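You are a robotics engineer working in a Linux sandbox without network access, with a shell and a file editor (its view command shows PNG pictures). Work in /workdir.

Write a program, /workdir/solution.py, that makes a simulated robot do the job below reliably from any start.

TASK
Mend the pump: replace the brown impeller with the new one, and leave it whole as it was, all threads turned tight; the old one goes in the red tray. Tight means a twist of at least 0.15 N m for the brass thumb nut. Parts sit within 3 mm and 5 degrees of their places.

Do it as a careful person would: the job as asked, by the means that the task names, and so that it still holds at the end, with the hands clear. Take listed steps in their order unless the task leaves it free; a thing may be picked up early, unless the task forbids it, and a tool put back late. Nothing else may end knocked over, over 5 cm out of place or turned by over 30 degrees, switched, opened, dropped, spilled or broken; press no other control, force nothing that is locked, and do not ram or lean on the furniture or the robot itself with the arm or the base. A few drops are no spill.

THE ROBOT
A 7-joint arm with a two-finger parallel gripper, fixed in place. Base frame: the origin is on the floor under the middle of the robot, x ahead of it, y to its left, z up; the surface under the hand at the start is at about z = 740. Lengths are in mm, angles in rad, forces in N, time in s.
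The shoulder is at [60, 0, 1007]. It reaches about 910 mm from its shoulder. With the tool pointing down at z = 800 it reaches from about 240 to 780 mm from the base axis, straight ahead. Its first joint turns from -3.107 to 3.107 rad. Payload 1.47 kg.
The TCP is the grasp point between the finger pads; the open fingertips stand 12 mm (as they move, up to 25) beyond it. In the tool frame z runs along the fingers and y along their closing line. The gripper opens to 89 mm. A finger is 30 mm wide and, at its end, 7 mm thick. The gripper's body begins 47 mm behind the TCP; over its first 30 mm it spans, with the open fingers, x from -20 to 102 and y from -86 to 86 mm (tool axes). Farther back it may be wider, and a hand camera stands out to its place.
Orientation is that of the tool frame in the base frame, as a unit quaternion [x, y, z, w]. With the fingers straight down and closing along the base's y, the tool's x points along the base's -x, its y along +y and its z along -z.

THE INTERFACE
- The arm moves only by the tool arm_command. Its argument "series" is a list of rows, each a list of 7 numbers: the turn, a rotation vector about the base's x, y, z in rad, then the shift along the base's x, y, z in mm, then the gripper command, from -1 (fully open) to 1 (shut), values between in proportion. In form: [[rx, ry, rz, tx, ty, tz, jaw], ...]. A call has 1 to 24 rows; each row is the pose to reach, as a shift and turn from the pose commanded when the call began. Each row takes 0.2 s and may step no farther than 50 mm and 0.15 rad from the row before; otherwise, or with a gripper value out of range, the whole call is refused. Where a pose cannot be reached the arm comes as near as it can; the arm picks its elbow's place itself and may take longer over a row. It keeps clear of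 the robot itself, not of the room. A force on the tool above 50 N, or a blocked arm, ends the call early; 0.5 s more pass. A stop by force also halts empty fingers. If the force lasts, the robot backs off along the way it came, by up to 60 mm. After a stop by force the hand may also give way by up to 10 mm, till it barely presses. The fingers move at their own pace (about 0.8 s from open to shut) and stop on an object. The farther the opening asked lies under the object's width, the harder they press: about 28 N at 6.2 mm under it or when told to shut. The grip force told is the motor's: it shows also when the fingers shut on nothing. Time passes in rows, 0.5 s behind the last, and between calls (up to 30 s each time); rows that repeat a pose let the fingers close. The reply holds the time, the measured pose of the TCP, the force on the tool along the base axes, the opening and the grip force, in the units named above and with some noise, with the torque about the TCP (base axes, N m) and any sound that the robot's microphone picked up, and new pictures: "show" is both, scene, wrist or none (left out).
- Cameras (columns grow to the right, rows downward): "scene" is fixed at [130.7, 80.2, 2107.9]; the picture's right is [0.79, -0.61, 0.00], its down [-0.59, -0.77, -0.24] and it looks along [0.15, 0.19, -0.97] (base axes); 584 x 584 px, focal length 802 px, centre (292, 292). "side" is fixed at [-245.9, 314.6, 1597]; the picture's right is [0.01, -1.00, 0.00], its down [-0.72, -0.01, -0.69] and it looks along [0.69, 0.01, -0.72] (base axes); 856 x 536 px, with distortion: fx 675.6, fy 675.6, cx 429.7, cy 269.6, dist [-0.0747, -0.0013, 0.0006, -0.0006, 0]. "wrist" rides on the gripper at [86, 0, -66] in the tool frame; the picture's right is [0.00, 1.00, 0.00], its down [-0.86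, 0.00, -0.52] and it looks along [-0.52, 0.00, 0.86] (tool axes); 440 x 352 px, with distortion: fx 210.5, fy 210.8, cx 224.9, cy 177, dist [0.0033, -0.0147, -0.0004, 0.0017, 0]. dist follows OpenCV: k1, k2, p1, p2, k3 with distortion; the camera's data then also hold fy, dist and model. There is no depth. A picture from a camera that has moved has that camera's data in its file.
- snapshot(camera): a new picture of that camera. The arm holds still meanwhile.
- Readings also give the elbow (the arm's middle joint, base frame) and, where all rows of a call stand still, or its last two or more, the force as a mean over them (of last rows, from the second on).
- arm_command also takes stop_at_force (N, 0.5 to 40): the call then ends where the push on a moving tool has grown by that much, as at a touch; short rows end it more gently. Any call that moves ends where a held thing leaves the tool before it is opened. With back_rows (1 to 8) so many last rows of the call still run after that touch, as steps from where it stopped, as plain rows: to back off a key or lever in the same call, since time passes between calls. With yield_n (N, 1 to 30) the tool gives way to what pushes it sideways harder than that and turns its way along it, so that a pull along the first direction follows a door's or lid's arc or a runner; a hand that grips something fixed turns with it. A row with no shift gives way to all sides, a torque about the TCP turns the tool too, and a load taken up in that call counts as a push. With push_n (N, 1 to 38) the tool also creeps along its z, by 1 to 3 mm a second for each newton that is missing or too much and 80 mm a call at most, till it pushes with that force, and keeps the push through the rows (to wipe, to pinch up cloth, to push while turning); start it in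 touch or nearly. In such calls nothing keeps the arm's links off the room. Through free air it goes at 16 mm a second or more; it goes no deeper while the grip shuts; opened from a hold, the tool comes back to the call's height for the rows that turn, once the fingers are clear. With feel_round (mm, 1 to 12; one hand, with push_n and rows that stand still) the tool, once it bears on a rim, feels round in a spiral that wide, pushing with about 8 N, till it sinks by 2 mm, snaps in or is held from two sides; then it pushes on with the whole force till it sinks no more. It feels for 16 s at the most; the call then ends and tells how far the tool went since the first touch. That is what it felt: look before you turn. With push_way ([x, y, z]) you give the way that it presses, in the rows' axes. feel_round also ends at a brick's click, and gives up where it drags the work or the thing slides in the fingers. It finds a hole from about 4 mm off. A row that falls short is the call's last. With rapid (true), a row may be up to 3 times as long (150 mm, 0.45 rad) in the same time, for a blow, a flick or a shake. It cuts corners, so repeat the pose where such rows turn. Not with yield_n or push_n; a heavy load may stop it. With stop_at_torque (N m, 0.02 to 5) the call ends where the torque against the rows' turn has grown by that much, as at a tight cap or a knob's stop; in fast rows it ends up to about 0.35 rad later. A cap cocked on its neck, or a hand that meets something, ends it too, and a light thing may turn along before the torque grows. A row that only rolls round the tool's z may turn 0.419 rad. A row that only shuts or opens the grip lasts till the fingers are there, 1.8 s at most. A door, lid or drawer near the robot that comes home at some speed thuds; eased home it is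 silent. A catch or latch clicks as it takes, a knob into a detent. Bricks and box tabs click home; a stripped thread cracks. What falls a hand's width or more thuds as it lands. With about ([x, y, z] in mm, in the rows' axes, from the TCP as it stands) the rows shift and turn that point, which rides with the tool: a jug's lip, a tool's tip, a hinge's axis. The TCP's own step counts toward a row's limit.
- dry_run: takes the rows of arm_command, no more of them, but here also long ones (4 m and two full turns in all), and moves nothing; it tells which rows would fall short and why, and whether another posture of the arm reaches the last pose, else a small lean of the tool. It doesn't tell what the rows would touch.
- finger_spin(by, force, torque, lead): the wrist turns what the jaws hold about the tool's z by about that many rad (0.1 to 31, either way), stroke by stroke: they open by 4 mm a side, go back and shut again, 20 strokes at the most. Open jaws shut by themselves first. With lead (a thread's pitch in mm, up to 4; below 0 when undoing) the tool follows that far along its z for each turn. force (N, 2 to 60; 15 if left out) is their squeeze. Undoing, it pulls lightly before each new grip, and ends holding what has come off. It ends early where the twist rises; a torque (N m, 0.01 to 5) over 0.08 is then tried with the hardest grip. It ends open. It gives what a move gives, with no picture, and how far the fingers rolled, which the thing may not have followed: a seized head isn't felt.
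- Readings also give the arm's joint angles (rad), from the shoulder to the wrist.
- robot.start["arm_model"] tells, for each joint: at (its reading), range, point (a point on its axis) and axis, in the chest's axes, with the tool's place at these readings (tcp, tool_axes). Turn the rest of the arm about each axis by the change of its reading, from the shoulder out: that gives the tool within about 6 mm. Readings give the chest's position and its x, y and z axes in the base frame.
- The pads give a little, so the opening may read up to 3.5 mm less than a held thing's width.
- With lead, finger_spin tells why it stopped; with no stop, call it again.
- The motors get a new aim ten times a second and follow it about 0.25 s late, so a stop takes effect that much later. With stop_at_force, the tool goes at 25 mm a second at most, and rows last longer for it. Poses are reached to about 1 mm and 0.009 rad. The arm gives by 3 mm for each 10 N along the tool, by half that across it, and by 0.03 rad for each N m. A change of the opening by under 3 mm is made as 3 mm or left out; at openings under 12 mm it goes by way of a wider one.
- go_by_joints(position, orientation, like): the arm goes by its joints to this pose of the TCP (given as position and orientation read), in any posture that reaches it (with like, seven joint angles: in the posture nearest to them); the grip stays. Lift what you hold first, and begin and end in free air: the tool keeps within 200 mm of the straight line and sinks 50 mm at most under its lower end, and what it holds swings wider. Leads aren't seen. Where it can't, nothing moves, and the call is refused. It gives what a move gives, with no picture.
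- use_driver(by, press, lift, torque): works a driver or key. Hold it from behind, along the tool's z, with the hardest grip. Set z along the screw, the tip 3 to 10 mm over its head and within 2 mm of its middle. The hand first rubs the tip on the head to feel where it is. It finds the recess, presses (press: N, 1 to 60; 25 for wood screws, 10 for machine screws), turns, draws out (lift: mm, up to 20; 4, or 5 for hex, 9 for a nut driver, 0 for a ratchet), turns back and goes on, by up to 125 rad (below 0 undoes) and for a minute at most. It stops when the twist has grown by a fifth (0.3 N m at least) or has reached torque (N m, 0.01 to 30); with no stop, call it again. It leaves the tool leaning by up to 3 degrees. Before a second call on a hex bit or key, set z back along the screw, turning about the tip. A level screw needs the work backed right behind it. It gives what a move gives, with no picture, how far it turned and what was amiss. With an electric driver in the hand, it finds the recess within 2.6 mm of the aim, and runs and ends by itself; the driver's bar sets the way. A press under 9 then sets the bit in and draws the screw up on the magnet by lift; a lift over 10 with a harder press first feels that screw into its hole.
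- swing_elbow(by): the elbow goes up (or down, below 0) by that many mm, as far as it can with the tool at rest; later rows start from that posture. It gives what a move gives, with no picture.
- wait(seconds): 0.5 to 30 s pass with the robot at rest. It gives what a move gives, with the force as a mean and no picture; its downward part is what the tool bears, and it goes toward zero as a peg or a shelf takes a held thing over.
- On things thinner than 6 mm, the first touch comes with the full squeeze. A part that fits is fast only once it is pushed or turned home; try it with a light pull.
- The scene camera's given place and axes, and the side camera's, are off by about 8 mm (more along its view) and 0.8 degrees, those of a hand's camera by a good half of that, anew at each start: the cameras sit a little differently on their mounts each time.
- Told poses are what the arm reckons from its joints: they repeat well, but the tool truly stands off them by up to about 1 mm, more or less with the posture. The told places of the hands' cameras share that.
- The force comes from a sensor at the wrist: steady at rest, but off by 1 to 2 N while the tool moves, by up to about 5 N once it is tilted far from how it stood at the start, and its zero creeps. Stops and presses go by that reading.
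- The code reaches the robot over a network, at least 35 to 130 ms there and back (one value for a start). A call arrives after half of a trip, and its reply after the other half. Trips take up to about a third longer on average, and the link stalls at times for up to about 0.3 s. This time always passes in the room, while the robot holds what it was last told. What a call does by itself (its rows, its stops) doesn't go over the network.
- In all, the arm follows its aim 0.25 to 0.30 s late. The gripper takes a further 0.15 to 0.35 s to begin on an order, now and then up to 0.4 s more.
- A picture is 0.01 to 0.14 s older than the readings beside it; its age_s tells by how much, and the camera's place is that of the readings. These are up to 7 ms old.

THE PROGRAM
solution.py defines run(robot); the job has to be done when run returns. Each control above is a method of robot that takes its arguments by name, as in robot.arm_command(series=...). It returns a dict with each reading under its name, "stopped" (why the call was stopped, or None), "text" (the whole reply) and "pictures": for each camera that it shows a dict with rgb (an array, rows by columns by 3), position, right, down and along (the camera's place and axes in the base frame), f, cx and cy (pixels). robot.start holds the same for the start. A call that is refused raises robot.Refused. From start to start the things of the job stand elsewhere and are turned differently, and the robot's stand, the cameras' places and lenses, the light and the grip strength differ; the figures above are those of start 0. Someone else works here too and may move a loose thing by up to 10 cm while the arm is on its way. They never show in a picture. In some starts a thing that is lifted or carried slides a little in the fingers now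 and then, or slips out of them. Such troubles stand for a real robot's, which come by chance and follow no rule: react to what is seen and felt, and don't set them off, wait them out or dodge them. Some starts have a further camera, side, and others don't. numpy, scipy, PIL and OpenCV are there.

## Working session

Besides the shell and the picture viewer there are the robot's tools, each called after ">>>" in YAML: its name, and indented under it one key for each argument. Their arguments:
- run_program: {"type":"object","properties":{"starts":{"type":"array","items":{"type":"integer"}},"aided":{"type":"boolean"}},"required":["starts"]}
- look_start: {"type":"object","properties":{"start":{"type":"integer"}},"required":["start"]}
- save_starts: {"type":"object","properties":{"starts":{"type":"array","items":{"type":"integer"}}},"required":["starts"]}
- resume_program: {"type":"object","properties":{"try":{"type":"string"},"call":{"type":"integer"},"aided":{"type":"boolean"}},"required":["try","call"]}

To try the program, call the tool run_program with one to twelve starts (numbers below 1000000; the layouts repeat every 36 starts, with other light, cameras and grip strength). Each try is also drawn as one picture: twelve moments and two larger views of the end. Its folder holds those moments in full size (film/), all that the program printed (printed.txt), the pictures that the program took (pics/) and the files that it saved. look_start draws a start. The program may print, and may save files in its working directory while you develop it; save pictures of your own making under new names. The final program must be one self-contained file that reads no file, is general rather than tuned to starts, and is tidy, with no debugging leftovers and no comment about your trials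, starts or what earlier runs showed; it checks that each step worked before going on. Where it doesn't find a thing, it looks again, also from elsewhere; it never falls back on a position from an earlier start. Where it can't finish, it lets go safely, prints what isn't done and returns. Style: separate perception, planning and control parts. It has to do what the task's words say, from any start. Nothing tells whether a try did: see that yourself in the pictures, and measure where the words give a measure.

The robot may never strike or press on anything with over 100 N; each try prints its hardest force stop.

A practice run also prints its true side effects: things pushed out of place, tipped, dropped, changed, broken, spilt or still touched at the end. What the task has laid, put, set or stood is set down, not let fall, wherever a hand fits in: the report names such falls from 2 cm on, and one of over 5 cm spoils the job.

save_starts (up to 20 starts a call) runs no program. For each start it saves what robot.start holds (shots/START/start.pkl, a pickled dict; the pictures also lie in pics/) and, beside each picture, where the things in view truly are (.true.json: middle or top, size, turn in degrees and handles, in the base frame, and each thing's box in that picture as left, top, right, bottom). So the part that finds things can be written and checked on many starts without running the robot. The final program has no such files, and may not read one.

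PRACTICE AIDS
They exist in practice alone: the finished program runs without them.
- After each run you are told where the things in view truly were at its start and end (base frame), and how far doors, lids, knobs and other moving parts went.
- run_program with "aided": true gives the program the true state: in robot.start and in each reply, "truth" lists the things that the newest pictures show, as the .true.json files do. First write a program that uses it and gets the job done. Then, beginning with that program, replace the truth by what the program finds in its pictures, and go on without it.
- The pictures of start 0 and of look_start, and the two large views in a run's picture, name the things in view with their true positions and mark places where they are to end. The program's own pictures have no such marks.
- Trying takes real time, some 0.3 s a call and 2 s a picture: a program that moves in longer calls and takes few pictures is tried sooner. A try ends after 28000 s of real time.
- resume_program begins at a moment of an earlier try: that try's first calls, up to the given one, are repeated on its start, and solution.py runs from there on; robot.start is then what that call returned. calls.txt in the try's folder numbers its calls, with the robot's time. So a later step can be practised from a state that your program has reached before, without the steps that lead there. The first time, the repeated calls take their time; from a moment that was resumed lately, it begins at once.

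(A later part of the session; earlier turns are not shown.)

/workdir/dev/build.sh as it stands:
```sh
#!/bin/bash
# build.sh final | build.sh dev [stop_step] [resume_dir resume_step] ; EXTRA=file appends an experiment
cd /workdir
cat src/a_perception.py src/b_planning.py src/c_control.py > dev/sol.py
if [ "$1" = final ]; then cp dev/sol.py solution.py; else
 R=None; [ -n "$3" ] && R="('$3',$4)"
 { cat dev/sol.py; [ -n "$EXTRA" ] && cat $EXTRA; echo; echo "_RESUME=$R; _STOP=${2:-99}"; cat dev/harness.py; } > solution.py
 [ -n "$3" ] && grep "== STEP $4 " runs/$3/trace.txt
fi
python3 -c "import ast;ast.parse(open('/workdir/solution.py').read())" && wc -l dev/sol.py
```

```bash
cd /workdir; dev/build.sh final; cat src/a_perception.py | head -330
```

```text
1717 dev/sol.py
"""Mend the pump: take it apart, swap the impeller and put it together again.

Lengths are in mm, angles in rad, forces in N. A pose is a 4 x 4 matrix. A thing's own
frame has its origin in the middle of its foot. The tool's `roll` is the compass
direction of its x axis, on which the hand camera sits.
"""
import itertools
import re

import cv2
import numpy as np
from scipy.spatial import cKDTree
from scipy.spatial.transform import Rotation


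# ======================================================================================
# Geometry and the shapes of the things
# ======================================================================================

SHOULDER = np.array([60.0, 0.0, 1007.0])
ZENITH = np.array([0.0, 0.0, 1e4])


def pose(x=0.0, y=0.0, z=0.0, yaw=0.0):
    c, s = np.cos(yaw), np.sin(yaw)
    return np.array([[c, -s, 0, x], [s, c, 0, y], [0, 0, 1, z], [0, 0, 0, 1.0]])


def nudge(step):
    """The pose for a small step: three shifts, then a rotation vector."""
    out = pose(*step[:3])
    out[:3, :3] = Rotation.from_rotvec(step[3:]).as_matrix()
    return out


def pitch(angle):
    """The turn that tilts z toward x."""
    return nudge((0, 0, 0, 0, angle, 0))


def raised(frame, height):
    return pose(z=height) @ frame


def apply(frame, points):
    return np.asarray(points, float) @ frame[:3, :3].T + frame[:3, 3]


def yaw_of(frame):
    return np.arctan2(frame[1, 0], frame[0, 0])


def tilt_of(frame):
    return np.arccos(np.clip(frame[2, 2], -1, 1))


def wrap(angle, period=2 * np.pi):
    return (angle + period / 2) % period - period / 2


def apart(a, b):
    """Level distance between two poses."""
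    return np.linalg.norm(a[:2, 3] - b[:2, 3])


def arc(x, y, z, r, n, start=0.0, end=2 * np.pi):
    """Edge samples on a level arc, as rows of point and tangent."""
    a = start + (end - start) * (np.arange(n) + 0.5) / n
    return np.column_stack([x + r * np.cos(a), y + r * np.sin(a), z + 0 * a,
                            -np.sin(a), np.cos(a), 0 * a])


def line(a, b, n):
    a, b = np.array(a, float), np.array(b, float)
    t = (np.arange(n)[:, None] + 0.5) / n
    return np.hstack([a + t * (b - a), np.tile((b - a) / np.linalg.norm(b - a), (n, 1))])


def oblong(hx, hy, z, corner, n):
    """The straight sides of a level rectangle, less its corners."""
    sides = [line((corner - hx, s * hy, z), (hx - corner, s * hy, z), n) for s in (-1, 1)]
    ends = [line((s * hx, corner - hy, z), (s * hx, hy - corner, z), round(n * hy / hx))
            for s in (-1, 1)]
    return np.vstack(sides + ends)


def ears(root, tip, half, z):
    """The outline of two ears that stand out along x."""
    parts = [line((s * tip, 2 - half, z), (s * tip, half - 2, z), 5) for s in (-1, 1)]
    parts += [line((s * root, t * half, z), (s * (tip - 2), t * half, z), 6)
              for s in (-1, 1) for t in (-1, 1)]
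    return np.vstack(parts)


def rims(*circles):
    """Edge samples on circles about z, each given by its radius and height."""
    return np.vstack([arc(0, 0, z, r, int(6 + 1.7 * r)) for r, z in circles])


def cylinder(x, y, r, z0, z1):
    return 1, x, y, r, r, z0, z1


def block(x, y, hx, hy, z0, z1):
    return 0, x, y, hx, hy, z0, z1


def outline(frame, solids):
    """Points along the upper and lower edges of solids."""
    return apply(frame, np.vstack([
        (arc(0, 0, z, hx, 24) if is_round else oblong(hx, hy, z, 0, int(hx / 3) + 2))[:, :3]
        + (x, y, 0) for is_round, x, y, hx, hy, *ends in solids for z in ends]))


def hidden(points, eye, frame, solids):
    """Which points the solids, standing in `frame`, hide from the eye."""
    back = np.linalg.inv(frame)
    start = apply(back, points)[:, None]
    way = apply(back, eye) - start
    way = np.where(np.abs(way) < 1e-6, 1e-6, way)
    middle = np.column_stack([solids[:, 1:3], solids[:, 5:].mean(1)])
    half = np.column_stack([solids[:, 3:5], (solids[:, 6] - solids[:, 5]) / 2]) - 0.4
    t0, t1 = (middle - half - start) / way, (middle + half - start) / way
    enter = np.maximum(np.minimum(t0, t1).max(2), 1.5 / np.linalg.norm(way, axis=2))
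    leave = np.minimum(np.maximum(t0, t1).min(2), 1)
    offset, flat = (start - middle)[..., :2], way[..., :2]
    nearest = np.clip(-(offset * flat).sum(2) / (flat ** 2).sum(2), enter, leave)
    in_circle = np.linalg.norm(offset + nearest[..., None] * flat, axis=2) < half[:, 0]
    return ((enter < leave) & (in_circle | (solids[:, 0] == 0))).any(1)


class Shape:
    """Edges to fit, solids that hide and obstruct, and spots of known colour.

    `period` is the yaw after which the shape looks the same; 0 for a round one.
    """

    rest = pose()

    def __init__(self, edges, solids, spots, period):
        self.edges = np.vstack(edges)
        self.solids = np.array(solids, float)
        self.spots = [(colour, np.array(points, float)[:, :3]) for colour, points in spots]
        self.period = period
        self.height = outline(self.rest, self.solids)[:, 2].max()
        self.radius = np.linalg.norm(self.edges[:, :2], axis=1).max()

    def body(self, frame):
        """The pose of the solids when the shape stands at `frame`, and the solids."""
        return frame @ self.rest, self.solids

    def edges_from(self, eye):
        return self.edges

    def uncovered(self, points):
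        return ~hidden(points, ZENITH, *self.body(pose()))

    def carrying(self, other, at):
        """This shape with another one fixed to it at the offset `at`."""
        x, y, z = at
        return Shape([self.edges, other.edges + (x, y, z, 0, 0, 0)],
                     np.vstack([self.solids, other.solids + (0, x, y, 0, 0, z, z)]),
                     self.spots + [(c, points + at) for c, points in other.spots], self.period)


class Tipped(Shape):
    """An upright shape that has fallen over, toward x. `rest` is its pose on the ground."""

    def __init__(self, upright, edges, tilt):
        turn = pitch(tilt) @ pose(z=-upright.height / 2)
        self.rest = raised(turn, -outline(turn, upright.solids)[:, 2].min())
        self.solids, self.own_edges = upright.solids, edges
        self.drums = [(r, low, high) for is_round, _, _, r, _, low, high in self.solids if is_round]
        skin = np.vstack([arc(0, 0, z, share * r, 8)[:, :3] for r, low, high in self.drums
                          for z, share in ((low, 0.8), ((low + high) / 2, 1), (high, 0.8))])
        skin, edges = apply(self.rest, skin), self.edges_from(ZENITH)
        skin = skin[self.uncovered(skin - (0, 0, 0.1)) & ~self.uncovered(skin - (0, 0, 4))]
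        super().__init__([edges[self.uncovered(edges[:, :3])]], self.solids,
                         [(upright.spots[0][0], skin)],
                         2 * np.pi if tilt < 3 else 0)

    def edges_from(self, eye):
        """The edges, and the lines along which the round sides turn away from the eye."""
        x, y, _ = apply(np.linalg.inv(self.rest), eye)
        edges = [self.own_edges]
        for (r, low, high), side in itertools.product(self.drums, (-1, 1)):
            if np.hypot(x, y) > 1.2 * r:
                turn = pose(yaw=np.arctan2(y, x) + side * np.arccos(r / np.hypot(x, y)))
                edges.append(line(*apply(turn, [(r, 0, low), (r, 0, high)]), int(high - low) // 3))
        edges = np.vstack(edges)
        return np.hstack([apply(self.rest, edges[:, :3]), edges[:, 3:] @ self.rest[:3, :3].T])


def rests(upright, edges, *degrees):
    """The shapes of a part in all the ways that it can lie, the upright one first."""
    return [upright] + [Tipped(upright, edges, tilt) for tilt in np.radians(degrees)]


def impeller_shape(colour):
    turns = np.arange(6) * np.pi / 3
    vanes = [line(*apply(pose(yaw=a), [(11, side, 11), (25, side, 11)]), 4)
             for a in turns for side in (-1.2, 1.2)]
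    return Shape([arc(0, 0, 3.3, 27.2, 42), arc(0, 0, 30, 7.9, 16)] + vanes,
                 [cylinder(0, 0, 27, 0, 3.3), cylinder(0, 0, 8, 3.3, 31)],
                 [(colour, np.vstack([arc(0, 0, 4, 20, 9), arc(0, 0, 31, 3, 3)]))], np.pi / 3)


BASE, BASE_TOP = (85.0, 60.0), 13.0
RIM_Z, COVER_THICK, STUD_X, STUD_TOP = 120.0, 5.0, 56.0, 136.0

PUMP = Shape(
    [oblong(85.3, 60.2, 13.2, 4, 16), arc(0, 0, RIM_Z, 39.1, 40), arc(0, 0, RIM_Z, 31.7, 32),
     ears(43, 65.9, 9.9, RIM_Z)]
    + [arc(s * 73.3, t * 45.1, 18, 3.8, 6) for s in (-1, 1) for t in (-1, 1)],
    [block(0, 0, *BASE, 0, BASE_TOP), cylinder(0, 0, 44, BASE_TOP, 92),
     cylinder(0, 0, 39, 92, RIM_Z - 6), block(22, 55, 7, 30, 100, 114)]
    + [solid for s in (-1, 1) for solid in (block(s * 55, 0, 9, 42, BASE_TOP, 52),
                                            block(s * 49, 0, 17, 10, 110, RIM_Z),
                                            cylinder(s * STUD_X, 0, 3, RIM_Z, STUD_TOP))],
    [("wood", oblong(78, 54, 13, 0, 5)), ("blue", line((22, 48, 114), (22, 78, 114), 4)),
     ("blue", arc(0, 0, RIM_Z, 35.5, 8))],
    2 * np.pi)
COVER = Shape(
    [arc(0, 0, 5, 39, 44), arc(0, 0, 24, 16.6, 20), arc(0, 0, 24, 11.7, 20), ears(43, 67, 11, 5),
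     arc(-STUD_X, 0, 5, 3.6, 8), arc(STUD_X, 0, 5, 3.6, 8)],
    [cylinder(0, 0, 39, 0, 5), block(0, 0, 67, 11, 0, 5), cylinder(0, 0, 17, 5, 24)],
    [("grey", arc(0, 0, 5, 33, 10))], np.pi)
NUT = Shape([arc(0, 0, 15, 11.26, 28), arc(0, 0, 15, 2.75, 8), arc(0, 0, 5, 11.26, 20)],
            [cylinder(0, 0, 11.3, 5, 15), cylinder(0, 0, 7.4, 0, 5)],
            [("brass", np.vstack([arc(0, 0, 15, 7.5, 6), arc(0, 0, 6, 10, 6)]))], 0)
STRAINER = Shape([arc(0, 0, 31, 25.8, 48), arc(0, 0, 0.5, 25.8, 48)], [cylinder(0, 0, 26, 0, 32)],
                 [("black", arc(0, 0, 32, 18, 8))], 0)
OLD_IMPELLER, NEW_IMPELLER = impeller_shape("brown"), impeller_shape("white")
RED_TRAY = Shape(
    [oblong(64.8, 49.8, 17, 14, 14), oblong(57, 42, 3, 14, 8)],
    [block(0, 0, 65, 50, 0, 4)] + [block(s * 63, 0, 2, 50, 4, 18) for s in (-1, 1)]
    + [block(0, s * 48, 65, 2, 4, 18) for s in (-1, 1)],
    [("red", oblong(61, 46, 18, 6, 5)), ("not red", oblong(70, 55, 18, 6, 5))], np.pi)


NUT_RESTS = rests(NUT, rims((11.26, 15), (2.75, 15), (11.26, 5), (7.4, 0), (3.5, 0)), 52, 90, 180)
STRAINER_RESTS = rests(STRAINER, rims((25.8, 31), (25.8, 0.5), (18.5, 0)), 90, 180)
OLD_RESTS, NEW_RESTS = (rests(shape, rims((27.2, 0), (2.5, 0), (7.9, 30)), 131, 180)
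                        for shape in (OLD_IMPELLER, NEW_IMPELLER))


def fingertip(gap):
    """How far the fingertips stand beyond the TCP at this opening."""
    return float(np.interp(gap, (0, 23, 36, 52, 70, 89), (25, 25.1, 24.8, 22.9, 18.5, 12)))


def finger_solids(gap):
    """The fingers as solids in the tool's frame."""
    tip, inner = fingertip(gap), gap / 2
    return np.array([solid for s in (-1, 1) for solid in (
        block(0, s * (inner + 4), 16, 5, tip - 45, tip + 1),
        block(0, s * (inner + 10), 18, 10, tip - 55, tip - 18),
        block(0, s * (inner + 25), 18, 25, -70, tip - 42))])


# ======================================================================================
# Perception
# ======================================================================================

SURE, SEEN = 0.6, 0.42
SLOPE_UNIT = np.float32(20)
SPAN = 600.0


def ramp(value, low, high):
    return np.clip((value - low) / (high - low), 0, 1)


def batches(rows, size=1500):
    return np.array_split(rows, len(rows) // size + 1)


def colour_layers(image, bright):
    """For each named colour, how well each pixel matches it (0 to 1)."""
    r, g, b = np.moveaxis(cv2.GaussianBlur(image, (0, 0), 1), 2, 0)
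    total = r + g + b + 15
    light, yellow = (r + g + b) / (3 * bright), (g - b) / total
    red, blue = (r - 2 * g + b) / total, (b - r) / total
    plain = ramp(np.abs(blue), 0.13, 0.09)
    warm = ramp(red, 0.1, 0.05) * ramp(-blue, 0.03, 0.07)
    return {"blue": ramp(blue, 0.1, 0.16), "red": ramp(red, 0.05, 0.11),
            "not red": ramp(red, 0.11, 0.05),
            "wood": warm * ramp(yellow, 0.025, 0.05),
            "brass": np.maximum(warm * ramp(yellow, 0.06, 0.12), 0.6 * ramp(light, 1.05, 1.15)),
            "brown": warm * ramp(yellow, 0.025, 0.05) * ramp(light, 0.9, 0.7),
            "black": plain * ramp(light, 0.65, 0.45), "white": plain * ramp(light, 0.45, 0.7),
            "grey": plain * ramp(light, 0.3, 0.45) * ramp(-blue, 0.05, 0.01)}


class View:
    """One picture with its camera.

    `mount` corrects the told place of the camera. `hand` lists the pose and solids of
    what rides in front of it: the fingers, then a part that they hold.
    """

    def __init__(self, picture, mount=None, hand=()):
        axes = np.column_stack([picture["right"], picture["down"], picture["along"]])
        self.told = pose(*picture["position"])
        self.told[:3, :3] = Rotation.from_matrix(axes).as_matrix()
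        self.mount = pose() if mount is None else mount
        self.focal = np.array([picture["f"], picture.get("fy", picture["f"])])
        self.centre = np.array([picture["cx"], picture["cy"]])
        self.lens = np.array(picture.get("dist", np.zeros(5)), float)
        self.hand = list(hand)
        image = cv2.GaussianBlur(np.asarray(picture["rgb"], np.float32), (0, 0), 0.7)
        bright = np.percentile(image.mean(2), 90)
        slope = [cv2.Sobel(image, -1, dx, 1 - dx, scale=25 / bright) for dx in (1, 0)]
        rough = np.sqrt(sum((cv2.GaussianBlur(s, (0, 0), 1) ** 2).sum(2) for s in slope))
        self.plain = cv2.erode((rough < 7).astype(np.uint8), np.ones((3, 3))) > 0
        self.dark = image.mean(2) < 0.25 * bright
        self.slope = [np.rint(SLOPE_UNIT * s).astype(np.int16) for s in slope]
        self.colours = {name: (255 * layer).astype(np.uint8)
                        for name, layer in colour_layers(image, bright).items()}

    @property
    def camera(self):
        return self.told @ self.mount

    def project(self, points, mount=None):
        camera = self.camera if mount is None else self.told @ mount
        local = (points - camera[:3, 3]) @ camera[:3, :3]
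        depth = np.maximum(local[..., 2], 1.0)
        x, y = (np.clip(local[..., i] / depth, -1.6, 1.6) for i in (0, 1))
        k1, k2, p1, p2, k3 = self.lens
```

>>> run_program:
  starts: [40,41,42,43]

```text
start 40: the program ran to its end; ended at 1179 s after 299 calls; force stops 0; side effects: none; picture: runs/030_start40/film.png
truly, at the start (base frame, mm): grey pump cover middle [357.0, 569.0, 878.0], turned -45.0 degrees; new impeller middle [400.0, 378.0, 761.0], turned 16.0 degrees; brass thumb nut middle [317.0, 609.0, 878.0], turned -45.0 degrees; brass thumb nut middle [397.0, 530.0, 878.0], turned -45.0 degrees; black strainer middle [357.0, 569.0, 887.0], turned -45.0 degrees; pump scrap top [513.0, 475.0, 750.0], turned 57.0 degrees; blue cooler pump middle [363.0, 576.0, 814.0], turned -45.0 degrees
truly, at the end (base frame, mm): grey pump cover middle [358.0, 574.0, 878.0], turned -45.0 degrees; new impeller middle [358.0, 573.0, 866.0], turned 16.0 degrees; brass thumb nut middle [318.0, 613.0, 878.0], turned 118.0 degrees; brass thumb nut middle [398.0, 533.0, 878.0], turned 118.0 degrees; black strainer middle [358.0, 574.0, 887.0], turned -45.0 degrees; brown impeller middle [514.0, 476.0, 765.0], turned -45.0 degrees; pump scrap top [514.0, 476.0, 750.0], turned 57.0 degrees; red tray middle [514.0, 476.0, 755.0], turned 57.0 degrees; blue cooler pump middle [364.0, 579.0, 814.0], turned -45.0 degrees; grey tray middle [386.0, 542.0, 747.0], turned -45.0 degrees; pump leaflet middle [574.0, 755.0, 873.0], turned -49.0 degrees

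start 41: the program ran to its end; ended at 1179 s after 291 calls; force stops 0; side effects: none; picture: runs/030_start41/film.png
truly, at the start (base frame, mm): grey pump cover middle [322.0, 463.0, 878.0], turned -45.0 degrees; new impeller middle [390.0, 263.0, 761.0], turned 144.0 degrees; brass thumb nut middle [282.0, 503.0, 878.0], turned -45.0 degrees; brass thumb nut middle [361.0, 424.0, 878.0], turned -45.0 degrees; black strainer middle [322.0, 463.0, 887.0], turned -45.0 degrees; pump scrap top [491.0, 378.0, 750.0], turned -45.0 degrees; blue cooler pump middle [328.0, 470.0, 814.0], turned -45.0 degrees; grey tray middle [350.0, 435.0, 747.0], turned -45.0 degrees; red tray middle [491.0, 378.0, 755.0], turned -45.0 degrees
truly, at the end (base frame, mm): grey pump cover middle [324.0, 467.0, 878.0], turned -45.0 degrees; new impeller middle [324.0, 466.0, 866.0], turned 135.0 degrees; brass thumb nut middle [284.0, 506.0, 878.0], turned 118.0 degrees; brass thumb nut middle [363.0, 426.0, 878.0], turned 119.0 degrees; black strainer middle [324.0, 467.0, 887.0], turned -45.0 degrees; brown impeller middle [492.0, 381.0, 765.0], turned -45.0 degrees; pump scrap top [492.0, 379.0, 750.0], turned -45.0 degrees; red tray middle [492.0, 379.0, 755.0], turned -45.0 degrees; blue cooler pump middle [330.0, 472.0, 814.0], turned -45.0 degrees; grey tray middle [351.0, 436.0, 747.0], turned -45.0 degrees; pump leaflet middle [596.0, 641.0, 873.0], turned -43.0 degrees

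start 42: the program ran to its end; ended at 1180 s after 296 calls; force stops 0; side effects: none; picture: runs/030_start42/film.png
truly, at the start (base frame, mm): grey pump cover middle [322.0, 605.0, 878.0], turned -45.0 degrees; new impeller middle [372.0, 421.0, 761.0], turned 148.0 degrees; brass thumb nut middle [282.0, 644.0, 878.0], turned -45.0 degrees; brass thumb nut middle [361.0, 565.0, 878.0], turned -45.0 degrees; black strainer middle [322.0, 605.0, 887.0], turned -45.0 degrees; pump scrap top [491.0, 520.0, 750.0], turned -45.0 degrees
truly, at the end (base frame, mm): grey pump cover middle [322.0, 606.0, 878.0], turned -45.0 degrees; new impeller middle [322.0, 606.0, 866.0], turned 135.0 degrees; brass thumb nut middle [282.0, 645.0, 878.0], turned 118.0 degrees; brass thumb nut middle [362.0, 566.0, 878.0], turned 114.0 degrees; black strainer middle [322.0, 606.0, 887.0], turned -45.0 degrees; brown impeller middle [492.0, 519.0, 765.0], turned -44.0 degrees; pump scrap top [492.0, 520.0, 750.0], turned -45.0 degrees; red tray middle [492.0, 520.0, 755.0], turned -45.0 degrees; blue cooler pump middle [328.0, 612.0, 814.0], turned -45.0 degrees; grey tray middle [350.0, 577.0, 747.0], turned -45.0 degrees; pump leaflet middle [589.0, 777.0, 873.0], turned -46.0 degrees

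start 43: the program ran to its end; ended at 1202 s after 312 calls; force stops 0; side effects: none; picture: runs/030_start43/film.png
truly, at the start (base frame, mm): grey pump cover middle [286.0, 640.0, 878.0], turned -45.0 degrees; new impeller middle [385.0, 450.0, 761.0], turned -89.0 degrees; brass thumb nut middle [247.0, 680.0, 878.0], turned -45.0 degrees; brass thumb nut middle [326.0, 600.0, 878.0], turned -45.0 degrees; black strainer middle [286.0, 640.0, 887.0], turned -45.0 degrees; pump scrap top [456.0, 555.0, 750.0], turned -45.0 degrees
truly, at the end (base frame, mm): grey pump cover middle [284.0, 641.0, 878.0], turned -45.0 degrees; new impeller middle [285.0, 641.0, 866.0], turned -105.0 degrees; brass thumb nut middle [245.0, 680.0, 878.0], turned 118.0 degrees; brass thumb nut middle [325.0, 601.0, 878.0], turned 116.0 degrees; black strainer middle [284.0, 641.0, 887.0], turned -45.0 degrees; brown impeller middle [456.0, 554.0, 765.0], turned -44.0 degrees; pump scrap top [456.0, 556.0, 750.0], turned -45.0 degrees; red tray middle [456.0, 556.0, 755.0], turned -45.0 degrees; blue cooler pump middle [292.0, 647.0, 814.0], turned -44.0 degrees; grey tray middle [315.0, 613.0, 747.0], turned -45.0 degrees; pump leaflet middle [534.0, 815.0, 873.0], turned -41.0 degrees
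```

```bash
cd /workdir; for s in 40 41 42 43; do echo "-- $s"; cat runs/030_start$s/printed.txt; done; ls runs/030_start40; head -5 runs/030_start40/calls.txt; cat src/a_perception.py | tail -n +331
```

```text
-- 40
-- 41
-- 42
-- 43
calls.txt
film
film.png
pics
printed.txt
solution.py
1 0.1 s snapshot
2 0.3 s snapshot
3 5.0 s go_by_joints
4 6.6 s arm_command
5 6.7 s snapshot
        r2 = x * x + y * y
        swell = 1 + r2 * (k1 + r2 * (k2 + r2 * k3))
        return np.stack([x * swell + 2 * p1 * x * y + p2 * (r2 + 2 * x * x),
                         y * swell + 2 * p2 * x * y + p1 * (r2 + 2 * y * y)],
                        -1) * self.focal + self.centre

    def inside(self, pixels, border=3):
        high = np.array(self.plain.shape[::-1]) - 1 - border
        return ((pixels >= border) & (pixels <= high)).all(-1)

    def read(self, layer, pixels, *more):
        """The values of an image layer at these pixels, 0 outside the picture."""
        col = np.clip(np.rint(pixels[..., 0]), 0, layer.shape[1] - 1).astype(int)
        row = np.clip(np.rint(pixels[..., 1]), 0, layer.shape[0] - 1).astype(int)
        return layer[(row, col) + more] * self.inside(pixels, 0)

    def tint(self, colour, points):
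        """How well the picture matches a colour at these points (0 to 1)."""
        return self.read(self.colours[colour], self.project(points)) / 255

    def shows(self, points, others):
        """Which points are in the picture and not behind the fingers or the other things."""
        seen = self.inside(self.project(points))
        for frame, solids in [*others, *self.hand]:
            seen[seen] = ~hidden(points[seen], self.camera[:3, 3], frame, solids)
        return seen

    def overlooks(self, points):
        """Which points the camera looks down on steeply enough to judge them."""
        way = self.camera[:3, 3] - points
        return np.linalg.norm(way, axis=-1) < 1.7 * way[..., 2]

    def normals(self, points, tangents):
        pixels = self.project(points)
        along = self.project(points + tangents) - pixels
        along /= np.linalg.norm(along, axis=-1, keepdims=True) + 1e-9
        return pixels, along[..., ::-1] * (-1, 1)

    def find_edges(self, pixels, normals, reach):
        """How far along each normal the best edge lies, and how strong it is."""
        if len(pixels) == 0:
            return np.zeros(0), np.zeros(0)
        steps = 0.5 * np.arange(-int(2 * reach) - 1, int(2 * reach) + 2)
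        grid = (pixels[:, None] + steps[:, None] * normals[:, None]).astype(np.float32)
        gx, gy = (cv2.remap(s, grid, None, cv2.INTER_CUBIC) / SLOPE_UNIT for s in self.slope)
        nx, ny = normals[:, 0, None, None], normals[:, 1, None, None]
        across = np.linalg.norm(gx * nx + gy * ny, axis=2)
        clean = across - np.linalg.norm(gy * nx - gx * ny, axis=2)
        before, here, after = across[:, :-2], across[:, 1:-1], across[:, 2:]
        strength = np.maximum(clean[:, 1:-1], 0) * (here >= before) * (here >= after)
        best = (np.sqrt(strength) * np.exp(-0.5 * (steps[1:-1] / reach) ** 2)).argmax(1)
        pick = np.arange(len(best)), best
        bend = np.minimum(before[pick] - 2 * here[pick] + after[pick], -1e-6)
        between = np.clip(0.25 * (before[pick] - after[pick]) / bend, -0.25, 0.25)
        return steps[best + 1] + between, strength[pick]

    def edge_layers(self, slack):
        """For each of eight directions, how clear an edge lies within `slack` pixels."""
        gx, gy = (s / SLOPE_UNIT for s in self.slope)
        xx, yy, xy = (gx * gx).sum(2), (gy * gy).sum(2), (gx * gy).sum(2)
        facing, strength = 0.5 * np.arctan2(2 * xy, xx - yy), ramp(np.sqrt(xx + yy), 3, 12)
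        disc = cv2.getStructuringElement(cv2.MORPH_ELLIPSE, (2 * slack + 1,) * 2)
        return np.dstack([cv2.dilate((strength * np.cos(facing - k * np.pi / 8) ** 10)
                                     .astype(np.float32), disc) for k in range(8)])


class Sighting:
    """Where a shape was fitted, and how well the pictures bear that out (0 to 1)."""

    def __init__(self, shape, frame, hits, colour, shown):
        self.shape, self.frame, self.colour, self.shown = shape, frame, colour, shown
        self.edges = hits.sum() / max(len(hits), 1)
        self.score = self.edges * (0.4 + 0.6 * colour) * ramp(shown, 0.1, 0.3)
        self.evidence = (self.score - 0.55) * len(hits)


def visible_edges(view, shape, frame, others):
    edges = shape.edges_from(apply(np.linalg.inv(frame), view.camera[:3, 3]))
    points = apply(frame, edges[:, :3])
    seen = view.shows(points, [shape.body(frame), *others])
    own = edges[seen]
    return (own[:, :3], *view.normals(points[seen], own[:, 3:] @ frame[:3, :3].T))


def judge(views, shape, frame, others):
    """How much of the shape's outline and colour the pictures show at this pose."""
    hits, tints = [], []
    for view in views:
        _, pixels, normals = visible_edges(view, shape, frame, others)
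        offset, strength = view.find_edges(pixels, normals, 2)
        hits.append(ramp(np.abs(offset), 1.5, 0.8) * ramp(strength, 1, 4))
        for colour, spots in shape.spots:
            points = apply(frame, spots)
            points = points[view.shows(points, [shape.body(frame), *others])]
            if len(points):
                tints.append(view.tint(colour, points).mean())
    hits = np.concatenate(hits)
    return Sighting(shape, frame, hits, np.mean(tints or [0.0]),
                    len(hits) / (len(views) * len(shape.edges)))


def match_edges(view, shape, frame, others, reach):
    """Pairs the shape's visible edge points with the edges that the picture shows."""
    own, pixels, normals = visible_edges(view, shape, frame, others)
    offset, strength = view.find_edges(pixels, normals, reach)
    return own, pixels + offset[:, None] * normals, normals, ramp(strength, 1, 12)


def adjust(x, place, views, matches, scale):
    """Robust least squares over x, which a unit prior holds near zero.

    `place(x)` gives the shape's pose and the cameras' mount (None: as the views have it).
    """
    def misfit(x):
        frame, mount = place(x)
        return np.concatenate([
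            ((view.project(apply(frame, own), mount) - found) * normals).sum(1)
            for view, (own, found, normals, _) in zip(views, matches)])

    trust = np.concatenate([match[3] for match in matches]) / max(1.0, scale) ** 2
    for _ in range(5):
        error = misfit(x)
        slope = np.column_stack([(misfit(x + 1e-3 * e) - error) / 1e-3 for e in np.eye(len(x))])
        weighted = slope.T * trust / (1 + (error / scale) ** 2)
        x = x - np.linalg.solve(weighted @ slope + np.eye(len(x)), weighted @ error + x)
    return x


def fit(views, shape, frame, play, others=(), reaches=(5, 3, 2, 1.5), pivot=None):
    """Moves a shape's edges onto those in the pictures.

    `play` tells how far each shift and turn is expected to be off, in the axes of
    `pivot` (the shape's own if left out); 0 holds it fixed.
    """
    pivot = frame if pivot is None else pivot
    basis, rest = np.diag(play)[:, np.asarray(play) > 0], np.linalg.inv(pivot) @ frame

    def place(x):
        return pivot @ nudge(basis @ x) @ rest, None

    x = np.zeros(basis.shape[1])
    for reach in reaches:
        matches = [match_edges(view, shape, place(x)[0], others, reach) for view in views]
        x = adjust(x, place, views, matches, reach / 4)
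    return judge(views, shape, place(x)[0], others)


def calibrate(views, shape, frames, height):
    """Fits the hand camera's mount and the pose of one upright shape at a known height.

    `frames` are the poses that fit each view alone. The views keep the new mount.
    """
    start = pose(*np.mean([frame[:2, 3] for frame in frames], 0), height, yaw_of(frames[0]))

    def place(x):
        return (start @ pose(20 * x[0], 20 * x[1], 0, 0.1 * x[2]),
                nudge(x[3:] * (6, 6, 6, 0.01, 0.01, 0.01)))

    for view in views:
        view.mount = pose()
    x = np.zeros(9)
    matches = [match_edges(view, shape, frame, (), 2) for view, frame in zip(views, frames)]
    for scale in (20, 3, 1, 0.5, 0.4, 0.4):
        x = adjust(x, place, views, matches, scale)
        frame, mount = place(x)
        if scale <= 1:
            for view in views:
                view.mount = mount
            matches = [match_edges(view, shape, frame, (), 4 * scale) for view in views]
    return mount, min((judge([view], shape, frame, ()) for view in views), key=lambda s: s.edges)


def sliding(shape, shift=20.0, rise=0.0, turn=0.2):
    """The play of a thing that stands upright."""
    return np.array([shift, shift, rise, 0, 0, turn if shape.period else 0])


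def refit(views, shape, frame, others):
    """Fits a shape in several views, allowing that it leans on something."""
    return fit(views, shape, frame, sliding(shape, rise=6) + (0, 0, 0, 0.05, 0.05, 0), others,
               (8, 5, 4, 3, 2, 1.5), raised(frame, shape.height / 2))


def search(view, shape, around, radius, allows=None, others=(), rise=0.0, keep=4):
    """Sightings of a shape on the level of a pose and within `radius` of it, the best first.

    `allows` tells at which points it can be at all.
    """
    scale = view.focal[0] / np.linalg.norm(view.camera[:3, 3] - around[:3, 3])
    step = max(2.0, 2.5 / scale)
    axis = np.arange(-radius, radius + step, step)
    places = np.stack(np.meshgrid(axis, axis, [0.0]), -1).reshape(-1, 3)
    places = places[np.linalg.norm(places, axis=1) <= radius] + around[:3, 3]
    out = np.linalg.norm((places - SHOULDER)[:, :2], axis=1)
    places = places[(out > 280) & (out < 860) & view.overlooks(places)
                    & view.inside(view.project(places + (0, 0, shape.height / 3)), -10)]
    if allows is not None:
        places = places[allows(places)]
    if radius > 40:
        halo = arc(0, 0, 0, shape.radius + 5 + 5 / scale, 16)[:, :3]
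        places = places[sum(view.read(view.plain, view.project(places + h)) for h in halo) > 2]
    edges = shape.edges[shape.uncovered(shape.edges[:, :3]) & (shape.edges[:, 2] > 1)]
    tints = [(colour, spots) for colour, spots in shape.spots if shape.uncovered(spots).any()]
    edges = edges[::max(1, len(edges) // 60)]
    span = np.linalg.norm(edges[:, :2], axis=1).mean()
    turns = max(1, int(np.ceil(shape.period * span / (2.5 * step))))
    layers, found = view.edge_layers(2), []
    yaws = yaw_of(around) + wrap(np.arange(turns) * shape.period / turns, shape.period or 1)
    for yaw, likely in itertools.product(yaws, batches(np.arange(len(places)))):
        turn, tint = pose(yaw=yaw), np.zeros(len(places))
        for k, (colour, spots) in enumerate(tints):
            points = places[likely, None] + apply(turn, spots)
            tint[likely] += view.tint(colour, points).mean(1) / len(tints)
            likely = likely[tint[likely] > 0.3 * (k + 1) / len(tints)]
        pixels, normals = view.normals(places[likely, None] + apply(turn, edges[:, :3]),
                                       apply(turn, edges[:, 3:]))
        facing = np.rint(np.arctan2(normals[..., 1], normals[..., 0]) * 8 / np.pi).astype(int) % 8
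        score = view.read(layers, pixels, facing).mean(1) * (0.4 + 0.6 * tint[likely])
        found += [(score[k], *places[likely[k]], yaw) for k in np.argsort(-score)[:40]]
    starts = []
    for _, *place in sorted(found, reverse=True):
        start = pose(*place)
        if len(starts) < keep and all(apart(start, other) > 2.5 * step
                                      or abs(wrap(place[3] - yaw_of(other))) > 2
                                      for other in starts):
            starts.append(start)
    return best_first(fit([view], shape, start, sliding(shape, rise=rise), others,
                          (4, 4, 3, 2, 1.5)) for start in starts)


def best_first(sightings):
    return sorted(sightings, key=lambda sighting: -sighting.score)


def locate(views, shape, around, radius, allows, others, fallen):
    """Sightings of a shape, each tested in all the views that ought to show it."""
    found = []
    for view in views:
        for seen in search(view, shape, around, radius, allows, others, rise=4):
            if seen.score > SEEN and all(apart(seen.frame, old.frame) > 6 or old.score < SURE
                                         for old in found):
                witnesses = [other for other in views if other is view
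                             or other.overlooks(seen.frame[:3, 3])
                             and judge([other], shape, seen.frame, others).shown > 0.6]
                seen = fit(witnesses, shape, seen.frame, sliding(shape, rise=4), others)
                if fallen and len(witnesses) > 1:
                    seen = best_first([seen, refit(witnesses, shape, seen.frame, others)])[0]
                seen.score *= 1.0 if len(witnesses) > 1 else 0.75
                found.append(seen)
    return best_first(seen for seen in found if seen.score > SEEN)


def tell_rest(views, shapes, around, others):
    """The best sighting among the ways that a part can lie, as the later views bear it out."""
    def tried(shape, start):
        return judge(views[1:], shape, refit(views, shape, start, others).frame, others)

    def rocked(seen, way):
        middle = pose(z=seen.shape.height / 2, yaw=way)
        return seen.frame @ middle @ raised(pitch(0.33), 3) @ np.linalg.inv(middle)

    found = [tried(shape, seen.frame @ pose(yaw=turn))
             for shape, view in itertools.product(shapes, views[:2])
             for seen in search(view, shape, around, 25, None, others, rise=4, keep=2)
             for turn in ((0, np.pi) if shape.period > 4 else (0,))]
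    found.sort(key=lambda seen: -seen.score)
    if found and found[0].score < 0.7:
        found += [tried(seen.shape, rocked(seen, way)) for seen in found[:2] for way in range(6)]
    return max(found, key=lambda seen: seen.evidence, default=None)


class Ground:
    """A map of the plain, empty surface on the level of a pose.

    For each of the `points`, `room` holds the radius of such surface around it, and
    `inland` how far it lies within the outer edge of all that surface.
    """

    def __init__(self, around, cell=4.0, span=SPAN):
        self.cell, self.axis = cell, np.arange(-span, span + cell, cell)
        grid = np.stack(np.meshgrid(self.axis, self.axis, [0.0]), -1)
        self.points = grid.reshape(-1, 3) + around[:3, 3]
        self.room = self.inland = np.zeros(len(self.points))

    def add(self, views, others):
        shown, marked = np.zeros(len(self.points)), np.zeros(len(self.points), bool)
        for view in views:
            for steep in batches(np.flatnonzero(view.overlooks(self.points))):
                seen = steep[view.shows(self.points[steep], others)]
                shown[seen] += 1
                marked[seen] |= view.read(~view.plain | view.dark, view.project(self.points[seen]))
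        self.room = self._depth((shown >= 2) & ~marked | (self.room > 0))
        core = (self.room > 25) & (np.linalg.norm((self.points - SHOULDER)[:, :2], axis=1) > 340)
        if core.any():
            core = core.reshape(len(self.axis), -1).astype(np.uint8)
            hull = cv2.fillConvexPoly(core, cv2.convexHull(cv2.findNonZero(core)), 1)
            self.inland = 25 + self._depth(hull) - self._depth(1 - hull, beyond=1)

    def _depth(self, mask, beyond=0):
        """How deep each point lies inside a region."""
        mask = np.pad(mask.reshape(len(self.axis), -1).astype(np.uint8), 1, constant_values=beyond)
        return self.cell * cv2.distanceTransform(mask, cv2.DIST_L2, 5)[1:-1, 1:-1].ravel()

    def spots(self, room, near, stride):
        """Some of the points with that much room and how far inland they lie, nearest first."""
        order = np.argsort(np.linalg.norm(self.points - near[:3, 3], axis=1))
        order = order[self.room[order] > room][::stride]
        return zip(self.points[order], self.inland[order])

    def cells(self, points):
        steps = np.rint((points - self.points[0])[:, :2] / self.cell).astype(int)
        return np.clip(steps, 0, len(self.axis) - 1) @ (1, len(self.axis))

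    def room_at(self, points):
        return self.room[self.cells(points)]

    def forbid(self, frame, radius):
        away = np.linalg.norm((self.points - frame[:3, 3])[:, :2], axis=1)
        self.room = np.minimum(self.room, np.maximum(away - radius, 0))
```

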